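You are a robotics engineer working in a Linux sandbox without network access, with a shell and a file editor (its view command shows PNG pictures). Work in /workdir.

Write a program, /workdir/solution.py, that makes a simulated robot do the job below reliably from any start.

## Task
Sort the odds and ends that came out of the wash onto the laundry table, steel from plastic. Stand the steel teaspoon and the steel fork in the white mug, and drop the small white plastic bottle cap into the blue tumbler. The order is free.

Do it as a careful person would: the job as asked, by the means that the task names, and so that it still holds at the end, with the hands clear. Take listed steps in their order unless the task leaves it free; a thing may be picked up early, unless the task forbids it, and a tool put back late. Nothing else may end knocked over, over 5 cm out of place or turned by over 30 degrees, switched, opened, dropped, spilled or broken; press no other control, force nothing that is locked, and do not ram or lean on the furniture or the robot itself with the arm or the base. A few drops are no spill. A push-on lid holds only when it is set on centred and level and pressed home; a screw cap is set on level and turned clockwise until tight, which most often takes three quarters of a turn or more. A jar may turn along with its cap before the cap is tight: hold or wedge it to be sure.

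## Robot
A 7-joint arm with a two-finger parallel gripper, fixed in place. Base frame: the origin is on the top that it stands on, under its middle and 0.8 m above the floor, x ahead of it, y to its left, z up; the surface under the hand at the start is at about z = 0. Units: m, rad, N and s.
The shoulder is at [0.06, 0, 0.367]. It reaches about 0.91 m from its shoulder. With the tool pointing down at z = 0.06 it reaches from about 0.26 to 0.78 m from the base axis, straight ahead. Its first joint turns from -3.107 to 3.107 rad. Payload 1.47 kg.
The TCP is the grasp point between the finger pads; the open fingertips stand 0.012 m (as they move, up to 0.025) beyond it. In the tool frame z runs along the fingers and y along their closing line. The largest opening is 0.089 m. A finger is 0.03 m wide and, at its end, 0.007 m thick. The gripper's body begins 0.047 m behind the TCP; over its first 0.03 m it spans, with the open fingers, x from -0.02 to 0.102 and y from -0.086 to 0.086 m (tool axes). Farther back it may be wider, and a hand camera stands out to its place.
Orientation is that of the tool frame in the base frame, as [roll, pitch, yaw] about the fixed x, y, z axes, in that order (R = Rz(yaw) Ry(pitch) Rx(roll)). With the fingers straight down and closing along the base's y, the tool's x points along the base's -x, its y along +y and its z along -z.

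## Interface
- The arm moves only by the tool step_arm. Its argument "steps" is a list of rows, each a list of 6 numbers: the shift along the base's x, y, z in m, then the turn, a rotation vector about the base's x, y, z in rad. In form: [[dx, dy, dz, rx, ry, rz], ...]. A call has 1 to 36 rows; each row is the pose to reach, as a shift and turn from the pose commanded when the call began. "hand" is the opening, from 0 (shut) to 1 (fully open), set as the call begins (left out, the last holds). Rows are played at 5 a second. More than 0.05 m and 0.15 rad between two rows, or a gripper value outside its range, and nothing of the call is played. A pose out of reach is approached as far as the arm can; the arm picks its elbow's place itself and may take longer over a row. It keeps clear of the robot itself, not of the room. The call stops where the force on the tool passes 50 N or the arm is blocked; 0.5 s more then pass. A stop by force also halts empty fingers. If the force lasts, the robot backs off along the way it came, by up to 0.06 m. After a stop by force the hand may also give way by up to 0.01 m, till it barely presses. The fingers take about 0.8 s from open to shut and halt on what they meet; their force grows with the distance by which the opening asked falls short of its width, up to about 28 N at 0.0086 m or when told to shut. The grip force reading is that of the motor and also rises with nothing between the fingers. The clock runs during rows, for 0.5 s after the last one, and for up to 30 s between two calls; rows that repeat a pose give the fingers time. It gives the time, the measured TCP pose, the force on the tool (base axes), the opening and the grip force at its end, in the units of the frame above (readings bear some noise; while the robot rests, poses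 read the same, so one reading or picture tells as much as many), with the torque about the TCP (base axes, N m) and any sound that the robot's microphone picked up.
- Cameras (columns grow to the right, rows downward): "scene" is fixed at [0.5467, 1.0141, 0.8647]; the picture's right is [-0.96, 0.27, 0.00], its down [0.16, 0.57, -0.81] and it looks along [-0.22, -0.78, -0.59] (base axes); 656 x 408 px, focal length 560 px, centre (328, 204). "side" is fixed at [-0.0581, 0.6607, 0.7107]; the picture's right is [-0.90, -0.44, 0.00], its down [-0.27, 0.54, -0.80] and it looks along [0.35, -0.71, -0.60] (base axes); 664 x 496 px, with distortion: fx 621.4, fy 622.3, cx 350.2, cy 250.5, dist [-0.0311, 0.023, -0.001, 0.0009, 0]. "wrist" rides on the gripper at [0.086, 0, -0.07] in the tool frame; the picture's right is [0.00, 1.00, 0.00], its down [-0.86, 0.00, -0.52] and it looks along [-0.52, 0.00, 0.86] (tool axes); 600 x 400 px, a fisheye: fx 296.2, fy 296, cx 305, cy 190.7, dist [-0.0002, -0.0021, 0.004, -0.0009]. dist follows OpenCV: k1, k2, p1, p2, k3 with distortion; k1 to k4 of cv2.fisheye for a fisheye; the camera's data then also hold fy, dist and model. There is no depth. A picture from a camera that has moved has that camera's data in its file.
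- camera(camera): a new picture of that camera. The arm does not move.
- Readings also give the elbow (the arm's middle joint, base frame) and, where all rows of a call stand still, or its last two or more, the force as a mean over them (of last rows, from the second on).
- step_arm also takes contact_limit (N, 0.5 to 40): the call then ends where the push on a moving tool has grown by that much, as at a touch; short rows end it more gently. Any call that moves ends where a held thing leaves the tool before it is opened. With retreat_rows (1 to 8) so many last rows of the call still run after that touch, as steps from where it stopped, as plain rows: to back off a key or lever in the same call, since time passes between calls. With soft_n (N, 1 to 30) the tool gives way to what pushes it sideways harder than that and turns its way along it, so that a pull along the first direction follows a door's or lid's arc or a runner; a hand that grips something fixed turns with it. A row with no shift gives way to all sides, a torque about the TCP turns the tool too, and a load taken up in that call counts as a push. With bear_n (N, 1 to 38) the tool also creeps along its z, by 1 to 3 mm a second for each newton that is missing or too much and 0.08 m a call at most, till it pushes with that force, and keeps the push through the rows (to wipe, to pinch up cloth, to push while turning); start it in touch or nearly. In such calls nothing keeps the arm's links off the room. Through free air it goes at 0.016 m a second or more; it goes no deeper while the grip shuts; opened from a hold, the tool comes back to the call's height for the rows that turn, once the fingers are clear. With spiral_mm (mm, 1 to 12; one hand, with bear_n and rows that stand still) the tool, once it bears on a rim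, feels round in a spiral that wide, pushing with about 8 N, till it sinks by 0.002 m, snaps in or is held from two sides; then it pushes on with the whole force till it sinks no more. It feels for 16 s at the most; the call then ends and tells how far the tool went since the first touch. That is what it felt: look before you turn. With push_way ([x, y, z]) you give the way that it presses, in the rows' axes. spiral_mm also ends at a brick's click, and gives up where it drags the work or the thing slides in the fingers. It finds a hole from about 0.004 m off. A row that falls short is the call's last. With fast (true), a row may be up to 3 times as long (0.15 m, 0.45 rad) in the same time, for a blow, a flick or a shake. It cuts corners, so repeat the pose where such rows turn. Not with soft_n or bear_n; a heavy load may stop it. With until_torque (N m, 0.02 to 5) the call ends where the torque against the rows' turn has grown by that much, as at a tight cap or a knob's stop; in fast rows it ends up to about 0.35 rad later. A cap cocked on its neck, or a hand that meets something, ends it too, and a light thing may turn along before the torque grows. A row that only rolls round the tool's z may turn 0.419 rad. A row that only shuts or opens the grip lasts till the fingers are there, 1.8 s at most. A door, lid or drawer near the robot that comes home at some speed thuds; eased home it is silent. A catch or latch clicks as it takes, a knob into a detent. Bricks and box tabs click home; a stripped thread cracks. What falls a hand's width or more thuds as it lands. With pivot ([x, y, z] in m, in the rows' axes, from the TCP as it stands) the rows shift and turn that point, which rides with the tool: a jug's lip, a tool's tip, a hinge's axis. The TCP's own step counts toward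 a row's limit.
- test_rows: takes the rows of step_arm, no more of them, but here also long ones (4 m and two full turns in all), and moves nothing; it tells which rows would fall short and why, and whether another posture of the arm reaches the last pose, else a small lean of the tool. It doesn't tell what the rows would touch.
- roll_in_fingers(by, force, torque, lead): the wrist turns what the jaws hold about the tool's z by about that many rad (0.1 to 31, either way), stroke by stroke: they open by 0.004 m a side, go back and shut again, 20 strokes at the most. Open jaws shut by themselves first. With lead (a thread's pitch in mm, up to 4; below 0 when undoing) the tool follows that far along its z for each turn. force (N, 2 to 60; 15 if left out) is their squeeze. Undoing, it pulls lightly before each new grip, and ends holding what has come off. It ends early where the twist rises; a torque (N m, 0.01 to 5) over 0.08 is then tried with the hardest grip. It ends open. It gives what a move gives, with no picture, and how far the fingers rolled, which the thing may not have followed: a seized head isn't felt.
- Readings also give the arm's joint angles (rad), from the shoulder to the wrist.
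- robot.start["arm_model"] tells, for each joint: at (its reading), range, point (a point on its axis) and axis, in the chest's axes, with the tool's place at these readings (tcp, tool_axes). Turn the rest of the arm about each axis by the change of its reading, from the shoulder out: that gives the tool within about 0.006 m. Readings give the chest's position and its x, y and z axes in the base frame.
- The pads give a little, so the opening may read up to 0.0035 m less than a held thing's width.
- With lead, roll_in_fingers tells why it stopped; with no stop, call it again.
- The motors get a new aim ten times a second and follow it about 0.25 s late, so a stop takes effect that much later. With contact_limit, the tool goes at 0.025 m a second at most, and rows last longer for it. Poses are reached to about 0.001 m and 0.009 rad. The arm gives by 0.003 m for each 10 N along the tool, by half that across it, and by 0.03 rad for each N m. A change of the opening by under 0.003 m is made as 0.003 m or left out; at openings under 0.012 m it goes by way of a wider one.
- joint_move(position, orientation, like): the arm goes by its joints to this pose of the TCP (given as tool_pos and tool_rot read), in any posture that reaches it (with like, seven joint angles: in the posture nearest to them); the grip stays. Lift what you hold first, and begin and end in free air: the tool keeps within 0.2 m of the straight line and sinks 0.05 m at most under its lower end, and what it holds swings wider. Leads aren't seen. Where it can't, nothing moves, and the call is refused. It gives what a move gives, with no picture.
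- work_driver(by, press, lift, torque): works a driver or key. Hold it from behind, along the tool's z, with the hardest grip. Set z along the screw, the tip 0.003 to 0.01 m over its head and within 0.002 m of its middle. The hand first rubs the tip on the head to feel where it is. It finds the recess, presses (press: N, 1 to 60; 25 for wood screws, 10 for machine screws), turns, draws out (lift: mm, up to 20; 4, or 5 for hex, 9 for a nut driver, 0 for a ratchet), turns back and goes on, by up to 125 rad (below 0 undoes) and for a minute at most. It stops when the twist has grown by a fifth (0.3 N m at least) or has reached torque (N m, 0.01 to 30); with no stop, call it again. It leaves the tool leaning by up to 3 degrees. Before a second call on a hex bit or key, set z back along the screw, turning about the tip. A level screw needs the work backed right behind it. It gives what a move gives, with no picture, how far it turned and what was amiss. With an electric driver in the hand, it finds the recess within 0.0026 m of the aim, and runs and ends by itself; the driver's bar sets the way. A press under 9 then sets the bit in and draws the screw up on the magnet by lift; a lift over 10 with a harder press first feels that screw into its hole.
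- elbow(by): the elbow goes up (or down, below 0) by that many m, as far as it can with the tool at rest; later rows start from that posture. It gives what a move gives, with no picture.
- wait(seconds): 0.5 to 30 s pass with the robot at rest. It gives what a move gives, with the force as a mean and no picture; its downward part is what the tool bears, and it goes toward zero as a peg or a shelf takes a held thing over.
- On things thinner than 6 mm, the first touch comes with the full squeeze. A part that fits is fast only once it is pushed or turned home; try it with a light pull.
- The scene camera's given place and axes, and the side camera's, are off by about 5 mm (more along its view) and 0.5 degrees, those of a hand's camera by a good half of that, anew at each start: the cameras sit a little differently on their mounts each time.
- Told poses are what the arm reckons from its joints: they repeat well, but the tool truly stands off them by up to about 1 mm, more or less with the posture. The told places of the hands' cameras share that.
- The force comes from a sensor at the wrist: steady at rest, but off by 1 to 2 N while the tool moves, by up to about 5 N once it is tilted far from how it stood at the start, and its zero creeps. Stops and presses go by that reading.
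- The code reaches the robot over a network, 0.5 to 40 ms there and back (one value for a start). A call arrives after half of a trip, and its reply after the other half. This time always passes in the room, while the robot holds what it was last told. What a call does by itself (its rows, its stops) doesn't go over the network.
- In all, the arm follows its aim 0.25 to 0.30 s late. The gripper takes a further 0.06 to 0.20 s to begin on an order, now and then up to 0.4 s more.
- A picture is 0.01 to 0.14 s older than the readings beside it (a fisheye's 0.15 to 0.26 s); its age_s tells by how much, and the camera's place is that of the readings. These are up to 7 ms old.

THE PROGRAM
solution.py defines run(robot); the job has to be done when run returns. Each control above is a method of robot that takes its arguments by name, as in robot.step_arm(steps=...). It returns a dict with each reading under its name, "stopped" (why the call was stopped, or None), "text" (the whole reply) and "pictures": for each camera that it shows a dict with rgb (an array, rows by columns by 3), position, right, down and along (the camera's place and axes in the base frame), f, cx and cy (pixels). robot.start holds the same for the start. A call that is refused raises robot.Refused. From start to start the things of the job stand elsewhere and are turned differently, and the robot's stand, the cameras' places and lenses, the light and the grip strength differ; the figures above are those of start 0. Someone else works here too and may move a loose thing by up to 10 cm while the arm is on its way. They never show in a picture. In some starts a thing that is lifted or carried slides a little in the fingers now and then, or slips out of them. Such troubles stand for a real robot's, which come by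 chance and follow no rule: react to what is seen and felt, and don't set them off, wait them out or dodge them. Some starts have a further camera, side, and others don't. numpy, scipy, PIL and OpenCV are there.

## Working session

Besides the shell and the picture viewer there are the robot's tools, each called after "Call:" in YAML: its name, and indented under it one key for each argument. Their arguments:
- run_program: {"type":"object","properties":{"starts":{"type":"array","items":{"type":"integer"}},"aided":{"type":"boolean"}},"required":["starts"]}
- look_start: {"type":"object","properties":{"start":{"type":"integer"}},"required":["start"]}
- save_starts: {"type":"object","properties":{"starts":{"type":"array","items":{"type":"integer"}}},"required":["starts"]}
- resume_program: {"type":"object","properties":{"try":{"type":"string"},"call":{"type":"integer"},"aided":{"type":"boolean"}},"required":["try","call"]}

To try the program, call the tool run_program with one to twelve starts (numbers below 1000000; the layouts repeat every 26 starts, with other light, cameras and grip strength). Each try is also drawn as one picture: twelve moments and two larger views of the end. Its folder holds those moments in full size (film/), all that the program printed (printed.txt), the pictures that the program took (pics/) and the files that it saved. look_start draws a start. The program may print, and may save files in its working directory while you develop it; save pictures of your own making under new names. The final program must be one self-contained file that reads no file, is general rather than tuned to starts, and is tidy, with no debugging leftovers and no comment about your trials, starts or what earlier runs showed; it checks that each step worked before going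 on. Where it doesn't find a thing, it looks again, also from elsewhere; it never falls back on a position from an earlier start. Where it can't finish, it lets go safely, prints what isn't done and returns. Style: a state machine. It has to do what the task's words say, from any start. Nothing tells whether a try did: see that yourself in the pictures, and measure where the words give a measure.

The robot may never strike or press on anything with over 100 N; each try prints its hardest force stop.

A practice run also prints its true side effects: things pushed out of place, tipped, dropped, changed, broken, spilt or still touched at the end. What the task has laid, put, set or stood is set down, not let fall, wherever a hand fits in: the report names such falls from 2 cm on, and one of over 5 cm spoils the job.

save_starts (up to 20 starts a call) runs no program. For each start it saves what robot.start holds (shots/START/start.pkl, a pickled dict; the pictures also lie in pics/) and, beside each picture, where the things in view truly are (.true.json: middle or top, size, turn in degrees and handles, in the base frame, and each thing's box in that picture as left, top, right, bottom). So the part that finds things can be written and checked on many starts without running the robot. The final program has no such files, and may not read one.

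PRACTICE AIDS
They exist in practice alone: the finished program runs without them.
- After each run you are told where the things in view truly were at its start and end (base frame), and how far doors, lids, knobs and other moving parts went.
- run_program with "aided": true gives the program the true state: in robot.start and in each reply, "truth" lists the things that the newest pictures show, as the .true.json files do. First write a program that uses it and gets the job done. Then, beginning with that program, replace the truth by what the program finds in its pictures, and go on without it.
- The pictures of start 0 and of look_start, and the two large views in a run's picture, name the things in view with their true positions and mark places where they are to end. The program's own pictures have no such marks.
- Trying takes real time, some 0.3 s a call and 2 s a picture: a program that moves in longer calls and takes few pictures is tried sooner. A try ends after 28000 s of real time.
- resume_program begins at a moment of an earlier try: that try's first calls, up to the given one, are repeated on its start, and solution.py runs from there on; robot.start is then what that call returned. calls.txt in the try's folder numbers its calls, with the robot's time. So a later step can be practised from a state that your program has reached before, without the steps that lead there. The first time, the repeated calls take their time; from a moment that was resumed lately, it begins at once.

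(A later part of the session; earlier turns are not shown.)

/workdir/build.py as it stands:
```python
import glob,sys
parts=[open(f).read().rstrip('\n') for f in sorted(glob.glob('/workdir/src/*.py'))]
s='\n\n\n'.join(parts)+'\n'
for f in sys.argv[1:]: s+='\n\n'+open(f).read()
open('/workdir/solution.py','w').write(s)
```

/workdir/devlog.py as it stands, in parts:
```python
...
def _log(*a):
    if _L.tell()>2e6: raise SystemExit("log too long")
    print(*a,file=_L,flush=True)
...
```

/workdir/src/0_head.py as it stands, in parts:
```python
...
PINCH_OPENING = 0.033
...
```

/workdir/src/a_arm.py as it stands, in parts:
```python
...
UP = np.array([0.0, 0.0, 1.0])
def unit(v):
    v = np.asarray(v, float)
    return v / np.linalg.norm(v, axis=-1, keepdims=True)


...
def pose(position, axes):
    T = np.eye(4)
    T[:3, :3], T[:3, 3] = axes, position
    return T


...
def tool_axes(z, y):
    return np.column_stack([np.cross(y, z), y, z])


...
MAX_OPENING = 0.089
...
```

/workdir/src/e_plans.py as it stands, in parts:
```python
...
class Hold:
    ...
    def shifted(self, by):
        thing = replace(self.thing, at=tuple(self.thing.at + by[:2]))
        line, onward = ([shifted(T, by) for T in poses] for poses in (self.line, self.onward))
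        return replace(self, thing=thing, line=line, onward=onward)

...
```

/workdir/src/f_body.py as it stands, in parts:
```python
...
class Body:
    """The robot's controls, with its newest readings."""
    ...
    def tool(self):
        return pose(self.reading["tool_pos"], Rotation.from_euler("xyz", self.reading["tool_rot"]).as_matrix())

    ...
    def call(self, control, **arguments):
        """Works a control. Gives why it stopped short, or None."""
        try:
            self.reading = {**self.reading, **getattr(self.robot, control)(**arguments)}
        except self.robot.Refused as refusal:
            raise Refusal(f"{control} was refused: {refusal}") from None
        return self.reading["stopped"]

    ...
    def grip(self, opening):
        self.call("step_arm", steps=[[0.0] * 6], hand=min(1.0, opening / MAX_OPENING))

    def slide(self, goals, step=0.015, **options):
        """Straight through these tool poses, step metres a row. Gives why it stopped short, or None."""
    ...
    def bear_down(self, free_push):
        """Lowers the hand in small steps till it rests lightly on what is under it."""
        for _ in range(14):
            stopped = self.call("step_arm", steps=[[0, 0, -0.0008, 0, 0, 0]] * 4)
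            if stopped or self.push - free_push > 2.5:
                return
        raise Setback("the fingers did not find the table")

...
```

```bash
cd /workdir && cat src/a_arm.py src/c_things.py; cat probe5.py; cat t53.py; cat devlog.py; cat sh.sh
```

```text
# ---------------------------------------------------------------- the arm

UP = np.array([0.0, 0.0, 1.0])


def unit(v):
    v = np.asarray(v, float)
    return v / np.linalg.norm(v, axis=-1, keepdims=True)


def heading(angle):
    """Level unit vector(s) at this angle from the base's x."""
    return np.stack([np.cos(angle), np.sin(angle), np.zeros_like(angle)], -1)


def turn(axis, angle):
    return Rotation.from_rotvec(np.asarray(axis, float) * angle).as_matrix()


def pose(position, axes):
    T = np.eye(4)
    T[:3, :3], T[:3, 3] = axes, position
    return T


def shifted(T, by):
    return pose(T[:3, 3] + by, T[:3, :3])


def apply(T, points):
    return points @ np.swapaxes(T[..., :3, :3], -1, -2) + (T[:3, 3] if T.ndim == 2 else T[..., None, :3, 3])


def tool_axes(z, y):
    return np.column_stack([np.cross(y, z), y, z])


# Balls that cover the links, as (link, x, y, z, radius) with all joints at zero; x, y, z from the shoulder.
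LINK_BALLS = np.array([
    (1, 0, 0.075, 0, 0.055), (1, 0, 0.075, 0.05, 0.055), (1, 0, 0.06, 0.105, 0.055),
    (1, 0, 0, 0.11, 0.055), (1, 0, 0, 0.17, 0.052),
    (2, 0.005, 0, 0.23, 0.052), (2, 0.052, 0.005, 0.293, 0.055),
    (3, 0.052, -0.065, 0.293, 0.052), (3, 0.02, -0.06, 0.345, 0.048), (3, -0.015, -0.04, 0.39, 0.048),
    (3, -0.025, 0, 0.42, 0.046), (3, -0.025, 0, 0.465, 0.044),
    (4, -0.025, -0.005, 0.51, 0.044), (4, -0.025, -0.04, 0.55, 0.042), (4, -0.025, -0.06, 0.595, 0.042),
    (4, -0.025, -0.06, 0.636, 0.044),
    (5, -0.025, 0.005, 0.636, 0.048), (5, -0.063, 0, 0.645, 0.048), (5, -0.101, 0, 0.64, 0.048),
    (5, -0.101, 0, 0.68, 0.044), (5, -0.101, 0, 0.72, 0.044)])

# Balls that cover the gripper's body, its camera and the block across from that, in the tool's frame.
BODY_BALLS = np.array(
    [(0, y, z, r) for y in (-0.018, 0.018) for z, r in ((-0.125, 0.038), (-0.098, 0.037))]
    + [(0, y, -0.074, 0.027) for y in (-0.032, 0, 0.032)]
    + [(-0.037, y, z, 0.022) for y in (-0.01, 0.01) for z in (-0.09, -0.115)]
    + [(0.088, y, -0.08, 0.021) for y in (-0.008, 0.008)] + [(0.055, 0, -0.105, 0.016)]
    + [(0, y, -0.15, 0.013) for y in (-0.04, 0.04)])

MAX_OPENING = 0.089


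def finger_reach(opening):
    """How far the fingertips stand beyond the TCP; they swing back as the jaws open."""
    return np.interp(opening, [0, 0.011, 0.022, 0.031, 0.044, 0.062, 0.075, 0.089],
                     [0.0244, 0.0251, 0.0254, 0.025, 0.0238, 0.0208, 0.0172, 0.012])


@lru_cache
def hand_balls(opening):
    """Balls that cover the whole gripper at this opening, in the tool's frame."""
    half, tip = opening / 2, finger_reach(opening)
    rows = []
    for side in (-1, 1):
        rows += [(x, side * (half + 0.0035), tip - 0.0035, 0.0035) for x in (-0.0115, 0, 0.0115)]
        rows += [(x, side * (half + 0.005), tip - back, 0.005) for x in (-0.01, 0.01) for back in (0.013, 0.023)]
        rows += [(x, side * (half + 0.007), tip - back, 0.008) for x in (-0.008, 0.008) for back in (0.035, 0.048)]
        rows += [(0, side * (half + 0.012), tip - 0.06, 0.016), (0, side * (half + 0.026), tip - 0.08, 0.017)]
    return np.vstack([rows, BODY_BALLS])


def lowest(T, opening, load=None):
    """The height of the lowest point of the hand and of its load, at one tool pose or many."""
    balls = hand_balls(opening) if load is None else np.vstack([hand_balls(opening), load])
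    return (apply(T, balls[:, :3])[..., 2] - balls[:, 3]).min(-1)


class Arm:
    """Forward and inverse kinematics for many postures at once."""

    def __init__(self, start):
        model, chest = start["arm_model"], np.array(start["chest position"])
        points, axes = np.array(model["point"]) + chest, unit(model["axis"])
        tool = pose(np.array(model["tcp"]) + chest,
                    Rotation.from_matrix(np.array(model["tool_axes"]).T).as_matrix())
        for i, angle in enumerate(model["at"]):
            R = turn(axes[i], -angle)
            back = pose(points[i] - R @ points[i], R)
            points[i + 1:], axes[i + 1:], tool = apply(back, points[i + 1:]), axes[i + 1:] @ R.T, back @ tool
        self.points, self.axes, self.tool, self.shoulder = points, axes, tool, points[0]
        self.low, self.high = (np.array(model["range"]) + [JOINT_MARGIN, -JOINT_MARGIN]).T
        self.cross = np.array([np.cross(np.eye(3), a) for a in axes])

    def frames(self, q):
        """The motion of each link from the zero posture: (postures, 7, 4, 4)."""
        q = np.atleast_2d(q)[..., None, None]
        R = np.eye(3) + np.sin(q) * self.cross + (1 - np.cos(q)) * (self.cross @ self.cross)
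        F = np.zeros((len(q), 7, 4, 4))
        F[..., :3, :3], F[..., 3, 3] = R, 1
        F[..., :3, 3] = self.points - np.einsum("nkij,kj->nki", R, self.points)
        for i in range(1, 7):
            F[:, i] = F[:, i - 1] @ F[:, i]
        return F

    def tool_pose(self, q):
        return self.frames(q)[:, 6] @ self.tool

    def link_balls(self, F):
        links = F[:, LINK_BALLS[:, 0].astype(int)]
        return np.einsum("nkij,kj->nki", links[..., :3, :3], LINK_BALLS[:, 1:4] + self.shoulder) + links[..., :3, 3]

    def solve(self, goals, q, steps=40):
        """Joint angles for the tool poses goals, by least change from q. Returns them and which ones fit."""
        q = np.clip(np.array(q, float), self.low, self.high)
        for step in range(steps + 1):
            F = self.frames(q)
            T = F[:, 6] @ self.tool
            spin = Rotation.from_matrix(goals[:, :3, :3] @ np.swapaxes(T[:, :3, :3], 1, 2)).as_rotvec()
            error = np.hstack([goals[:, :3, 3] - T[:, :3, 3], 0.2 * spin])
            size = np.linalg.norm(error, axis=1)
            if step == steps or size.max() < 1e-5:
                return q, size < 3e-4
            axes = np.einsum("nkij,kj->nki", F[..., :3, :3], self.axes)
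            points = np.einsum("nkij,kj->nki", F[..., :3, :3], self.points) + F[..., :3, 3]
            J = np.concatenate([np.cross(axes, T[:, None, :3, 3] - points), 0.2 * axes], 2)
            damping = (1e-6 + 0.05 * size ** 2)[:, None, None] * np.eye(6)
            change = (J @ np.linalg.solve(np.swapaxes(J, 1, 2) @ J + damping, error[..., None]))[..., 0]
            change *= np.minimum(1, 0.4 / (np.abs(change).max(1, keepdims=True) + 1e-9))
            q = np.clip(q + change, self.low, self.high)
# ---------------------------------------------------------------- the things

@dataclass(frozen=True)
class Round:
    """A mug, tumbler or cap. at: its middle over the table; lying: None, or the way from its foot to its mouth."""
    colour: str
    foot: float
    rim: float
    height: float
    at: tuple = (0.0, 0.0)
    lying: float = None
    ears: tuple = ()          # the ways in which a handle may stand out
    score: float = 0.0
    error: float = 0.0        # how far off its place may be
    sightings: tuple = ()

    @property
    def is_vessel(self):
        return self.height > 0.05

    def axis_ends(self, at, lying):
        at = np.concatenate([at, np.zeros_like(at[..., :1])], -1)
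        if lying is None:
            return at, at + self.height * UP
        half = heading(lying) * self.height / 2
        return at - half + self.foot * UP, at + half + self.rim * UP

    def rings(self, at, lying, count=24):
        """Points round the foot and the rim, for many places at once."""
        foot, mouth = self.axis_ends(at, lying)
        first = heading(np.zeros(len(at)) if lying is None else lying + np.pi / 2)
        second = np.cross(unit(mouth - foot), first)
        angle = np.linspace(0, 2 * np.pi, count, endpoint=False)[:, None]
        ring = first[:, None] * np.cos(angle) + second[:, None] * np.sin(angle)
        return np.concatenate([foot[:, None] + self.foot * ring, mouth[:, None] + self.rim * ring], 1)

    def points(self):
        return self.rings(np.array([self.at]), None if self.lying is None else np.array([self.lying]))[0]

    @property
    def middle(self):
        return self.points().mean(0)

    @property
    def grip_spot(self):
        return np.r_[self.at, 0]

    @property
    def landmark(self):
        """The point of it that a view pins down best."""
        return np.r_[self.at, 0.8 * self.height if self.lying is None else self.rim]

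    def moved(self, grip_spot, angle):
        return replace(self, at=tuple(grip_spot[:2]))

    def gap(self, P, hollow=False):
        if self.lying is not None:
            return rod_gap(P, *self.axis_ends(np.array(self.at), self.lying), self.rim)
        gap = post_gap(P, self.at, self.rim, self.height, self.rim - 0.004 if hollow else None)
        if len(self.ears):
            ears = self.at + 0.057 * heading(np.array(self.ears))[:, :2]
            gap = np.minimum(gap, post_gap(P[..., None, :], ears.T, 0.014, self.height - 0.008).min(-1))
        return gap


@dataclass(frozen=True)
class Utensil:
    """A flat fork or spoon. at: its middle; yaw: the way from its handle to its head."""
    length: float
    handle: tuple             # its length, its width at the end and at the neck
    tines: bool
    at: tuple = (0.0, 0.0)
    yaw: float = 0.0
    score: float = 0.0
    error: float = 0.0
    sightings: tuple = ()
    is_vessel = False

    def width(self, from_end):
        return np.interp(from_end, [0, self.handle[0]], self.handle[1:])

    def covers(self, along, across):
        """Whether the points, given from its middle, lie on it."""
        s, across = along + self.length / 2, np.abs(across)
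        head = (s - self.handle[0]) / (self.length - self.handle[0])
        if self.tines:
            on_tine = (across - 0.002) % 0.007 < 0.003
            on_head = (head >= 0) & (head <= 1) & (across < 0.012) & ((head < 0.39) | on_tine)
        else:
            on_head = np.hypot(2 * head - 1, across / 0.0125) < 1
        return on_head | ((s > 0) & (head < 0.05) & (across < self.width(s) / 2))

    def spot(self, from_end):
        """The point on its middle line this far from the handle's end."""
        return np.r_[self.at, 0.002] + np.multiply.outer(np.asarray(from_end) - self.length / 2, heading(self.yaw))

    @property
    def grip_spot(self):
        return self.spot(0.01)

    def turned(self, angle, from_end):
        """The same utensil, turned about this spot."""
        at = self.spot(from_end) + (self.length / 2 - from_end) * heading(self.yaw + angle)
        return replace(self, at=tuple(at[:2]), yaw=self.yaw + angle)

    def moved(self, grip_spot, angle):
        return replace(self, at=tuple((self.middle + grip_spot - self.grip_spot)[:2])).turned(angle, 0.01)

    def points(self):
        side = heading(self.yaw + np.pi / 2) * 0.012
        line = self.spot(np.linspace(0, self.length, 6))
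        return np.vstack([line - side, line + side])

    @property
    def middle(self):
        return self.spot(self.length / 2)

    landmark = middle

    def gap(self, P, hollow=False):
        ends = self.spot([0.005, self.handle[0], self.handle[0] + 0.008, self.length - 0.008]) - 0.006 * UP
        return np.minimum(rod_gap(P, *ends[:2], 0.009), rod_gap(P, *ends[2:], 0.014))


@dataclass(frozen=True)
class Standing:
    """A utensil that stands in the mug, from the tip of its head to the end of its handle."""
    foot: np.ndarray
    top: np.ndarray

    def shifted(self, by):
        return Standing(self.foot + by, self.top + by)

    def at_height(self, z):
        return self.foot + (self.top - self.foot) * (z - self.foot[2]) / (self.top - self.foot)[2]

    def points(self):
        return (np.array([self.foot, self.top])[:, None] + 0.01 * heading(np.arange(4) * np.pi / 2)).reshape(-1, 3)

    def handle_gap(self, P):
        """Distance from the part that stands out of the mug."""
        return rod_gap(P, self.at_height(0.08), self.top, 0.007)

    def gap(self, P):
        along, length = unit(self.top - self.foot), np.linalg.norm(self.top - self.foot)
        across = unit(np.cross(UP, along) + 1e-9)
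        Q = (P - self.foot) @ np.array([along, across, np.cross(along, across)]).T
        return np.minimum(box_gap(Q, (0, -0.012, -0.002), (0.3 * length, 0.012, 0.002)),
                          box_gap(Q, (0, -0.005, -0.002), (length, 0.005, 0.002)))


def has_moved(old, new):
    apart = np.linalg.norm(new.points()[:, None] - old.points(), axis=-1)
    turned = apart.diagonal() if isinstance(old, Utensil) else apart.min(1)
    return max(np.linalg.norm(new.middle - old.middle), turned.mean()) > old.error + new.error + 0.003


def merged(old, new):
    """What is known of a thing after a new look at it."""
    if old is None or has_moved(old, new):
        return new
    best = replace(new if new.error < 1.3 * old.error else old, sightings=old.sightings + new.sightings)
    if isinstance(best, Round):
        return replace(best, ears=tuple(way for way in new.ears if way in old.ears) or new.ears)
    return best


SHAPES = {
    "tumbler": Round("blue", 0.028, 0.0375, 0.105),
    "mug": Round("white", 0.039, 0.041, 0.085),
    "cap": Round("white", 0.017, 0.017, 0.016),
    "fork": Utensil(0.185, (0.1285, 0.017, 0.006), True),
    "teaspoon": Utensil(0.13, (0.09, 0.012, 0.0045), False),
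}
def run(robot):
    b=Body(robot); T0=b.tool; rng=np.random.default_rng(1); side=T0[:3,1]
    def close(widths,lim):
        out=[]
        for w in widths:
            s=b.call('step_arm',steps=[[0,0,-0.00004*(i+1),0,0,0] for i in range(6)],hand=w/MAX_OPENING,contact_limit=lim)
            out.append(f"{b.width*1000:.1f}/{b.push:.1f}{'' if not s else '*' if 'as much' in s else '!'+s[:70]}")
        return ' '.join(out)
    def trial(T,widths,lim,tag):
        b.grip(PINCH_OPENING); b.slide([shifted(b.tool,0.003*UP)]); b.slide([shifted(T,0.002*UP+side*rng.uniform(-0.002,0.002))]); b.bear_down(0.2)
        _log('NOTE',tag,lim,f'{b.push:.1f} |',close(widths,lim))
    steps=(0.018,0.015,0.012,0.0)
    _log('NOTE first',close(steps,8))
    for lim in (8,8,8,15,15,15): trial(T0,steps,lim,'tilt steps')
    b.grip(PINCH_OPENING); b.slide([shifted(b.tool,0.01*UP)])
    U=pose(T0[:3,3]*(1,1,0)+0.0255*UP,tool_axes(-UP,unit(side*(1,1,0)))); b.slide([shifted(U,0.01*UP)]); b.slide([shifted(U,0.002*UP)])
    for lim in (8,8,8,15,15,15,25,25):
        trial(U,steps,lim,'upright steps'); trial(U,(0.0,),lim,'upright once')
    b.grip(PINCH_OPENING); b.slide([shifted(b.tool,0.05*UP)])
import glob,re,numpy as np
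from collections import Counter
rows=[]
for fn in sorted(glob.glob('runs/0[2-9]*/log.txt')):
    cur=None
    for l in open(fn,errors='ignore'):
        if l.startswith('STATE approach'): nm=l.split()[2]
        m=re.search(r'HOLD pitch (\S+)[AB] .*spine=\[([^\]]*)\]',l)
        if m:
            s=np.array(m[2].split(),float).reshape(2,3); u=(s[1]-s[0]); u/=np.linalg.norm(u)
            front=max((np.array([x,0,0.025])-s[0])@u for x in(-0.015,0.015)); cur=(nm,int(m[1]),round(((0.1285 if nm=='fork' else 0.09)-front)*1000))
        if cur and re.match(r'\s+\d+ step_arm 0.0 ',l):
            rows.append((*cur,'STOP' if 'passed its limit' in l else '',fn[5:18])); cur=None
print(len(rows)); print([r for r in rows if r[3]]); print(sorted((r[:4] for r in rows if r[2]<10),key=lambda r:r[2]))
print(Counter(r[1] for r in rows))
# development logging (never part of the final program)
import time as _t, pickle as _p, traceback as _tb
np.set_printoptions(precision=4,suppress=True,linewidth=200)
_N={'tumbler':'plastic tumbler','mug':'enamel mug','cap':'bottle cap','fork':'fork','teaspoon':'teaspoon'}
_L=open('log.txt','w'); _J={'n':0,'pic':0,'truth':{}}
def _log(*a):
    if _L.tell()>2e6: raise SystemExit("log too long")
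    print(*a,file=_L,flush=True)
_call=Body.call
def _c(self,control,**k):
    try: r=_call(self,control,**k)
    except Setback as e:
        _log('   REFUSED',control,'q',self.q,'->',np.array(k.get('like',0)),np.array(k.get('position',0))); raise
    _J['n']+=1; R=self.reading; job=_J.get('job')
    tr={n:t for t in R.get('truth',[]) for n,m in _N.items() if t['name']==m}
    for n,t in tr.items():
        o=_J['truth'].get(n)
        if o and np.linalg.norm(np.subtract(o['centre'],t['centre']))>0.004 and not(job and job.holding and job.name==n): _log('   MOVED',n,o['centre'],'->',t['centre'],t['yaw'],t['tilt'])
    _J['truth'].update(tr)
    if control!='wait':
        extra=''
        if job and job.holding and job.name in tr:
            t=tr[job.name]; c=apply(np.linalg.inv(self.tool),np.array(t['centre'])); off=((c-job.hold.spine.mean(0))*1000).round(1); extra=f" off={off}"
            if np.linalg.norm(off-_J.get('off',off*0))>4: extra+=' SLID'; _J['off']=off
        elif job and not job.holding: _J.pop('off',0)
        odd=[x for x in R if x not in _J.setdefault('keys',set(R)) and x not in('mean force','taken') and not x.startswith(('joints allow','stopped'))]
        for x in odd: extra+=f' {x}: {R.pop(x)}'
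        _log(f"  {_J['n']} {control} {k.get('camera','')}{k.get('hand','')} cl={k.get('contact_limit','')} t={R['time']:.1f} p={np.array(R['tool_pos'])} f={np.array(R['contact_force'])} m={np.array(R['moment'])} w={R['grip_width']} g={R['grasp_force']}",
             ('dq=%.2f'%np.abs(self.q-k['like']).max()) if 'like' in k else '',('LEFT' if 'left the tool' in r else 'TOUCH' if 'as much as was asked' in r else r[:90]) if r else '',extra)
    return r
Body.call=_c
_obs=Eyes.observe
def _o(self,view,ignore=()):
    t0=_t.time(); seen=_obs(self,view,ignore); out=[]
    for n,t in self.room.things.items():
        tr=_J['truth'].get(n); e=''
        if tr:
            c=np.array(tr['centre'])[:2]
            if n=='mug': c=c-0.0147*heading(np.radians(tr['yaw']))[:2]; e=f" ears{len(t.ears)}{'' if any(np.cos(w-np.radians(tr['yaw']))>0.98 for w in t.ears) else 'MISS'}"
            e=f" d={np.linalg.norm(c-t.at)*1000:.1f}"+e
            if isinstance(t,Utensil): e+=f" dy={(np.degrees(t.yaw)-tr['yaw']+180)%360-180:.0f}"
        out.append(f"{'*' if n in seen else ''}{n[:4]} {t.score:.2f} e={t.error*1000:.0f}{e}"+('' if tr else f' {np.array(t.at)}'))
    r=self.room
    _log('   OBS',' | '.join(out),f'{_t.time()-t0:.1f}s',(self.offset*1000).round(1),f'wall {r.wall:.3f} {np.degrees(r.angle):.1f}','' if r.tray is None else f'tray {r.tray[1,0]:.3f} {r.tray[0,1]:.3f}'); return seen
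Eyes.observe=_o
_look=Job.look
def _lk(self,camera='wrist'):
    v=_look(self,camera); r=self.room
    _p.dump(dict(picture=self.body.reading['pictures'][camera],balls=self.body.balls(self.hold.cover if self.holding else None),offset=self.eyes.offset,
        room=r.__dict__|{'things':{n:{k:x for k,x in t.__dict__.items() if k!='sightings'} for n,t in r.things.items()},'standing':{n:(t.foot,t.top) for n,t in r.standing.items()}},truth=dict(_J['truth']),state=_J.get('state'),name=self.name,tool=self.body.tool,q=self.body.q,
        spine=self.hold.spine if self.holding else None,placed=set(self.placed),camera=camera),open(f"look_{_J['n']:03d}.pkl",'wb'))
    return v
Job.look=_lk
_fs=fit_standing
_lt=lies_there
def lies_there(*a):
    v=_lt(*a); _log('   NOTE lies',v); return v
def fit_standing(edges,shape,alone):
    v,s,o=_fs(edges,shape,alone); tr=_J['truth'].get('fork' if shape.tines else 'teaspoon'); d=s.top-s.foot
    _log(f"   NOTE standing {'fork' if shape.tines else 'spoon'} {v:.2f} lean {np.degrees(np.arccos(unit(d)[2])):.0f}", f"true lean {90-tr['tilt']} z {tr['centre'][2]} d={((s.top+s.foot)/2+edges.mug.grip_spot-tr['centre'])*1000}" if tr else ''); return v,s,o
_fc=floor_contrast
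def floor_contrast(*a):
    v=_fc(*a); _log(f'   NOTE floor {v:.2f}'); return v
_rt=Planner.route
def _r(self,a,b,opening,load=None,landing=None,rounds=60):
    t0=_t.time(); r=_rt(self,a,b,opening,load,landing,rounds)
    if load is not None or r is None: _log('   ROUTE','careful' if landing else 'plain',None if r is None else len(r),f'dq={np.linalg.norm(a-b):.1f} {_t.time()-t0:.1f}s')
    return r
Planner.route=_r
def _wrap(name):
    f=getattr(Job,name)
    def g(self):
        _J['job']=self; _J['state']=name; _log('STATE',name,self.name,f"[{_t.time()-_J.setdefault('t0',_t.time()):.0f}s]")
        try: r=f(self)
        except Setback as e: _log('SETBACK',self.name,name,e); raise
        except Exception: _log('SETBACK CRASH',_tb.format_exc()); raise
        if name=='approach' and self.hold:
            T=self.hold.line[-1]; u=self.hold.thing
            if isinstance(u,Utensil): a=heading(u.yaw); _log(f'   HOLD pitch {np.degrees(np.arcsin(T[:3,2]@a)):.0f}{"B" if T[:3,0]@a>0 else "A"} w={self.hold.width:.4f} shift={self.shifting} spine={self.hold.spine.ravel()}')
        return r
    setattr(Job,name,g)
for _s in State: _wrap(_s.name.lower())
def print(*a,**k):
    __import__('builtins').print(*a,**k) if k or _J.setdefault('pr',[]).append(1) or len(_J['pr'])<5 or a[0].startswith('Not done') else None
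def run(robot):
    _J['truth'].update({n:t for t in robot.start.get('truth',[]) for n,m in _N.items() if t['name']==m})
    Job(robot).run()
#!/bin/bash
# short view of a log: sh.sh RUN [all]
f=$(ls -d /workdir/runs/$1* | tail -1)/log.txt
if [ "$2" = all ]; then grep -v 'camera wrist' $f | cut -c1-${3:-210}; else grep -E 'SETBACK|SLID|MOVED|HOLD|NOTE|blocked|leant|left' $f | cut -c1-${3:-210}; fi
```

```bash
cd /workdir; ls runs | tail -15; ./sh.sh 049; ls runs/049*; cat runs/049*/printed.txt | tail -5; grep -n -E '^\s+(17[0-9]|18[0-5]) ' runs/048_start2032/log.txt | cut -c1-200
```

```text
046_start2023
046_start2026
047_start2020
047_start2021
047_start2022
047_start2024
047_start2025
047_start2027
048_start2005
048_start2028
048_start2029
048_start2030
048_start2032
048_start2033
049_start2032
NOTE first 17.6/0.2* 14.4/0.3 11.5/0.3 10.1/4.9
NOTE tilt steps 8 3.3 | 18.0/0.3* 14.8/0.2 12.1/0.1 10.1/0.0
NOTE tilt steps 8 6.7 | 18.0/2.6* 14.8/1.3* 11.5/0.1 10.1/0.3
NOTE tilt steps 8 4.0 | 17.6/21.7* 14.4/0.1 12.4/0.0 10.1/4.2
NOTE tilt steps 15 3.7 | 17.6/0.0* 14.8/0.1 12.4/0.0 10.1/6.1
NOTE tilt steps 15 5.9 | 18.0/-0.1* 15.1/0.2 12.1/-0.1 10.1/4.0
NOTE tilt steps 15 3.5 | 18.0/0.3* 14.8/0.4 12.1/0.2 10.1/4.1
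NOTE upright steps 8 3.9 | 18.0/-0.1* 15.1/-0.1 12.1/-0.2 10.1/3.8
NOTE upright once 8 3.8 | 10.1/1.0*
NOTE upright steps 8 3.9 | 18.0/1.1* 14.4/-0.1 10.1/-0.4* 10.1/-0.1
NOTE upright once 8 3.8 | 10.1/-0.1*
NOTE upright steps 8 2.8 | 17.6/0.7* 14.8/-0.1 11.5/-0.2 10.1/4.1
NOTE upright once 8 3.5 | 10.1/-0.3*
NOTE upright steps 15 3.3 | 19.3/5.1 14.4/8.1 10.1/0.7* 10.1/-0.3
NOTE upright once 15 4.3 | 10.1/-0.1*
NOTE upright steps 15 4.0 | 18.4/8.5 14.4/2.0* 11.5/0.1 10.1/0.0
NOTE upright once 15 4.0 | 10.1/0.3*
NOTE upright steps 15 3.2 | 18.0/5.1 14.0/4.8 12.1/4.2 10.1/7.3
NOTE upright once 15 4.3 | 10.1/-0.2*
NOTE upright steps 25 3.6 | 18.0/6.3 14.8/7.6 10.1/9.6 10.1/8.0
NOTE upright once 25 3.7 | 10.1/7.6
NOTE upright steps 25 4.0 | 18.7/8.4 15.7/7.2 10.1/9.2 10.1/6.6
NOTE upright once 25 3.5 | 10.1/7.8
calls.txt
film
film.png
log.txt
pics
printed.txt
solution.py
218:  170 joint_move  cl= t=265.4 p=[ 0.2456 -0.0247  0.1462] f=[0.3 0.5 0.3] m=[-0.07  0.06  0.01] w=0.0331 g=0.1 dq=0.01  
219:  172 camera wrist cl= t=266.4 p=[ 0.2456 -0.0247  0.1461] f=[0.4 0.5 0.1] m=[-0.07  0.07  0.01] w=0.0331 g=0.0   
223:  173 step_arm  cl=3.5 t=272.2 p=[ 0.2448 -0.0241  0.0349] f=[0.2 0.5 0.1] m=[-0.07  0.03  0.02] w=0.0331 g=0.1   
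224:  174 step_arm  cl=2.5 t=273.7 p=[ 0.2463 -0.0241  0.0291] f=[0.5 0.5 0. ] m=[-0.08  0.08  0.  ] w=0.0331 g=0.0   
225:  175 step_arm  cl= t=275.1 p=[ 0.2451 -0.0235  0.0281] f=[ 0.3  0.4 -0.1] m=[-0.06  0.07  0.01] w=0.0331 g=0.0   
226:  176 step_arm  cl= t=276.4 p=[ 0.2454 -0.0234  0.0277] f=[1.3 0.3 2.4] m=[-0.03  0.09  0.  ] w=0.0328 g=0.1   
227:  177 step_arm  cl= t=277.8 p=[ 0.2454 -0.0234  0.0276] f=[1.1 0.4 3.8] m=[-0.03  0.12  0.01] w=0.0331 g=0.1   
228:  179 camera wrist cl= t=278.8 p=[ 0.2454 -0.0234  0.0276] f=[1.  0.5 4. ] m=[-0.03  0.11  0.  ] w=0.0331 g=0.0   
230:  180 step_arm 0.0 cl= t=280.4 p=[ 0.2451 -0.0231  0.0283] f=[0.8 0.6 0.1] m=[-0.1   0.11  0.01] w=0.0101 g=22.2  stopped in row 1: the force on the tool passed its limit at 92 N (the readings are
232:  181 step_arm  cl= t=281.3 p=[ 0.2451 -0.0233  0.0387] f=[0.2 0.7 0. ] m=[-0.09  0.04  0.01] w=0.0101 g=22.2    off=[ 0.4 -0.3 -0.1] stops so far: 1, the hardest at 92 N
233:  182 step_arm  cl=6 t=286.5 p=[ 0.3611 -0.0406  0.0398] f=[ 0.5  0.8 -0.3] m=[-0.14  0.09  0.01] w=0.0101 g=22.1    off=[ 0.4 -0.2  0.1] stops so far: 1, the hardest at 92 N
234:  183 step_arm  cl=2.5 t=288.8 p=[ 0.3613 -0.0403  0.0281] f=[0.4 0.7 0.5] m=[-0.09  0.07  0.01] w=0.0101 g=21.7  TOUCH  off=[ 0.7 -0.2 -0.6] stops so far: 1, the hardest at 92 N
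235:  184 step_arm 0.3707865168539326 cl= t=290.4 p=[ 0.3612 -0.0405  0.028 ] f=[0.3 0.7 0.1] m=[-0.1   0.05  0.01] w=0.0328 g=0.0    off=[ 0.3 -0.1  0.2] stops so far: 1, the hardest at 92 N
```

```bash
cd /workdir && cat > probe6.py <<'EOF'
def run(robot):
    b=Body(robot); T0=b.tool; rng=np.random.default_rng(1); side=T0[:3,1]
    def close(widths,lim):
        out=[]
        for w in widths:
            s=b.call('step_arm',steps=[[0,0,-0.00004*(i+1),0,0,0] for i in range(6)],hand=w/MAX_OPENING,contact_limit=lim)
            out.append(f"{b.width*1000:.1f}/{b.push:.1f}/z{b.tool[2,3]*1000:.1f}{'' if not s else '*' if 'as much' in s else '!'+s[:70]}")
        return ' '.join(out)
    def trial(T,lim,tag,again=True,first=False):
        if not first:
            b.grip(PINCH_OPENING); b.slide([shifted(b.tool,0.003*UP)]); b.slide([shifted(T,0.002*UP+side*rng.uniform(-0.002,0.002))]); b.bear_down(0.2)
        p,z=b.push,b.tool[2,3]
        b.call('step_arm',steps=[[0,0,0.0003*p+0.0009,0,0,0]]*3)
        a=f'{p:.1f}/z{z*1000:.1f} -> {b.push:.1f}/z{b.tool[2,3]*1000:.1f} | '+close((0.02,),4)
        if again: b.bear_down(0.2); a+=f' | {b.push:.1f}/z{b.tool[2,3]*1000:.1f}'
        a+=' | '+close((0.0,),lim); b.grip(0.0)
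        _log('NOTE',tag,lim,a,f'| {b.width*1000:.1f}/{b.push:.1f}')
        b.call('step_arm',steps=[[0,0,0.0003*b.push+0.0009,0,0,0]]*3)
    trial(T0,8,'tilt',first=True)
    for lim in (8,8,15,15,15): trial(T0,lim,'tilt')
    for lim in (8,8,8): trial(T0,lim,'tilt loose',again=False)
    b.grip(PINCH_OPENING); b.slide([shifted(b.tool,0.01*UP)])
    U=pose(T0[:3,3]*(1,1,0)+0.0255*UP,tool_axes(-UP,unit(side*(1,1,0)))); b.slide([shifted(U,0.01*UP)]); b.slide([shifted(U,0.002*UP)])
    for lim in (8,8,15,15): trial(U,lim,'upright')
    for lim in (8,8,8): trial(U,lim,'upright loose',again=False)
    b.grip(PINCH_OPENING); b.slide([shifted(b.tool,0.05*UP)])
EOF
python build.py devlog.py probe6.py
```

```text
(no output)
```

Call:
resume_program:
  try: "048_start2032"
  call: 179
  aided: true

```text
start 2032: the program ran to its end; ended at 546 s after 216 calls; force stops 0; side effects: none; picture: runs/050_start2032/film.png
truly, at the start (base frame, m): teaspoon middle [0.251, -0.016, 0.002], turned 49.0 degrees; mug top [0.631, 0.093, 0.004], turned 46.0 degrees; fork middle [0.518, -0.023, 0.002], turned -128.0 degrees; bottle cap middle [0.293, -0.125, 0.008], turned -178.0 degrees; plastic tumbler middle [0.237, 0.129, 0.053], turned 101.0 degrees; laundry window casement middle [0.447, -0.329, 0.692], turned to 0.0 degrees (shut 0.0, open 70.0); clothes peg middle [0.26, -0.324, 0.009], turned -132.0 degrees; peg jaw middle [0.253, -0.318, 0.009], turned to -0.0 degrees (shut 0.0, open 18.0); peg jaw middle [0.237, -0.302, 0.009], turned to -0.0 degrees (shut 0.0, open 18.0); clothes peg middle [0.231, -0.296, 0.009], turned 42.0 degrees; peg jaw middle [0.215, -0.28, 0.009], turned to -0.0 degrees (shut 0.0, open 18.0); clothes peg middle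 [0.208, -0.274, 0.009], turned 49.0 degrees; clothes peg middle [0.194, -0.259, 0.009], turned -131.0 degrees; peg jaw middle [0.2, -0.382, 0.009], turned to -0.0 degrees (shut 0.0, open 18.0); clothes peg middle [0.194, -0.377, 0.009], turned 49.0 degrees; peg jaw middle [0.187, -0.253, 0.009], turned to -0.0 degrees (shut 0.0, open 18.0)
truly, at the end (base frame, m): teaspoon middle [0.252, -0.017, 0.002], turned 49.0 degrees; mug top [0.631, 0.093, 0.004], turned 47.0 degrees; fork middle [0.657, 0.092, 0.077], turned 178.0 degrees; plastic tumbler middle [0.237, 0.129, 0.053], turned 101.0 degrees; peg jaw middle [0.121, -0.187, 0.009], turned to -0.0 degrees (shut 0.0, open 18.0); clothes peg middle [0.128, -0.193, 0.009], turned -132.0 degrees; clothes peg middle [0.143, -0.208, 0.009], turned 48.0 degrees; peg jaw middle [0.15, -0.214, 0.009], turned to -0.0 degrees (shut 0.0, open 18.0); clothes peg middle [0.165, -0.23, 0.009], turned 48.0 degrees; peg jaw middle [0.171, -0.236, 0.009], turned to -0.0 degrees (shut 0.0, open 18.0); peg jaw middle [0.187, -0.253, 0.009], turned to -0.0 degrees (shut 0.0, open 18.0); clothes peg middle [0.194, -0.259, 0.009], turned -131.0 degrees; clothes peg middle [0.208, -0.274, 0.009], turned 49.0 degrees; peg jaw middle [0.215, -0.28, 0.009], turned to -0.0 degrees (shut 0.0, open 18.0); clothes peg middle [0.231, -0.296, 0.009], turned 42.0 degrees; peg jaw middle [0.237, -0.302, 0.009], turned to -0.0 degrees (shut 0.0, open 18.0)
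truly, parts that move: laundry window casement turns from 0 (shut) to 70 (open) degrees: 0 at the start, 0 to 0 on the way, 0 at the end; peg jaw turns from 0 (shut) to 18 (open) degrees: -0 at the start, -0 to -0 on the way, -0 at the end; peg jaw turns from 0 (shut) to 18 (open) degrees: -0 at the start, -0 to -0 on the way, -0 at the end; peg jaw turns from 0 (shut) to 18 (open) degrees: -0 at the start, -0 to -0 on the way, -0 at the end; peg jaw turns from 0 (shut) to 18 (open) degrees: -0 at the start, -0 to -0 on the way, -0 at the end; peg jaw turns from 0 (shut) to 18 (open) degrees: -0 at the start, -0 to -0 on the way, -0 at the end; peg jaw turns from 0 (shut) to 18 (open) degrees: -0 at the start, -0 to -0 on the way, -0 at the end; peg jaw turns from 0 (shut) to 18 (open) degrees: -0 at the start, -0 to -0 on the way, -0 at the end
```

```bash
cd /workdir; ./sh.sh 050; cat runs/050*/printed.txt | tail -5
```

```text
NOTE tilt 8 4.0/z27.8 -> 0.0/z28.5 | 20.0/-0.1/z28.5 | 4.0/z28.0 | 10.1/-0.3/z28.0* | 10.1/0.9
NOTE tilt 8 4.0/z27.5 -> -0.2/z28.7 | 20.0/-0.3/z28.6 | 4.1/z28.2 | 10.1/0.6/z27.8* | 10.1/-0.2
NOTE tilt 8 4.0/z27.7 -> -0.1/z29.2 | 20.0/0.3/z29.1 | 4.2/z28.3 | 10.1/0.1/z28.2* | 10.1/0.0
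NOTE tilt 15 4.4/z27.7 -> 0.2/z28.6 | 20.0/0.2/z28.6 | 8.1/z28.1 | 10.1/0.3/z28.1* | 10.1/-0.1
NOTE tilt 15 4.2/z27.9 -> 0.1/z28.7 | 20.0/0.2/z28.7 | 4.5/z28.2 | 10.1/0.4/z28.1* | 10.1/0.0
NOTE tilt 15 4.4/z27.7 -> 0.0/z28.6 | 20.0/0.2/z28.6 | 3.7/z28.1 | 10.1/0.4/z28.1* | 10.1/0.2
NOTE tilt loose 8 3.1/z27.7 -> 0.7/z27.8 | 20.0/0.1/z28.2* | 10.1/0.2/z28.3 | 10.1/0.1
NOTE tilt loose 8 3.6/z27.6 -> 0.0/z29.2 | 20.0/0.1/z29.2 | 9.5/0.1/z29.1 | 9.5/-0.1
NOTE tilt loose 8 7.9/z27.8 -> 0.1/z29.6 | 20.3/0.1/z29.6 | 9.2/0.1/z29.5 | 9.2/-0.1
NOTE upright 8 3.4/z24.7 -> -0.1/z24.8 | 20.0/1.6/z25.2 | 7.5/z25.2 | 10.1/-0.1/z25.4* | 10.1/-0.2
NOTE upright 8 4.0/z24.9 -> -0.1/z25.7 | 20.0/-0.3/z25.7 | 12.9/z25.3 | 10.1/0.2/z25.3* | 10.1/-0.2
NOTE upright 15 3.6/z24.8 -> -0.2/z25.8 | 20.0/-0.2/z25.8 | 15.7/z25.3 | 10.1/0.0/z25.3 | 10.1/0.1
NOTE upright 15 9.2/z24.5 -> -0.2/z27.7 | 20.0/-0.2/z27.7 | 19.9/z25.1 | 10.1/0.2/z25.1 | 10.1/0.1
NOTE upright loose 8 8.6/z24.9 -> -0.2/z26.8 | 20.0/-0.3/z26.8 | 0.0/0.8/z27.3* | 0.0/1.7
NOTE upright loose 8 9.1/z24.8 -> -0.1/z26.8 | 20.0/-0.2/z26.7 | 0.0/1.7/z27.5* | 0.0/1.9
NOTE upright loose 8 4.7/z24.8 -> -0.3/z26.7 | 20.0/-0.3/z26.7 | 0.0/0.0/z27.3* | 0.0/1.4
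```

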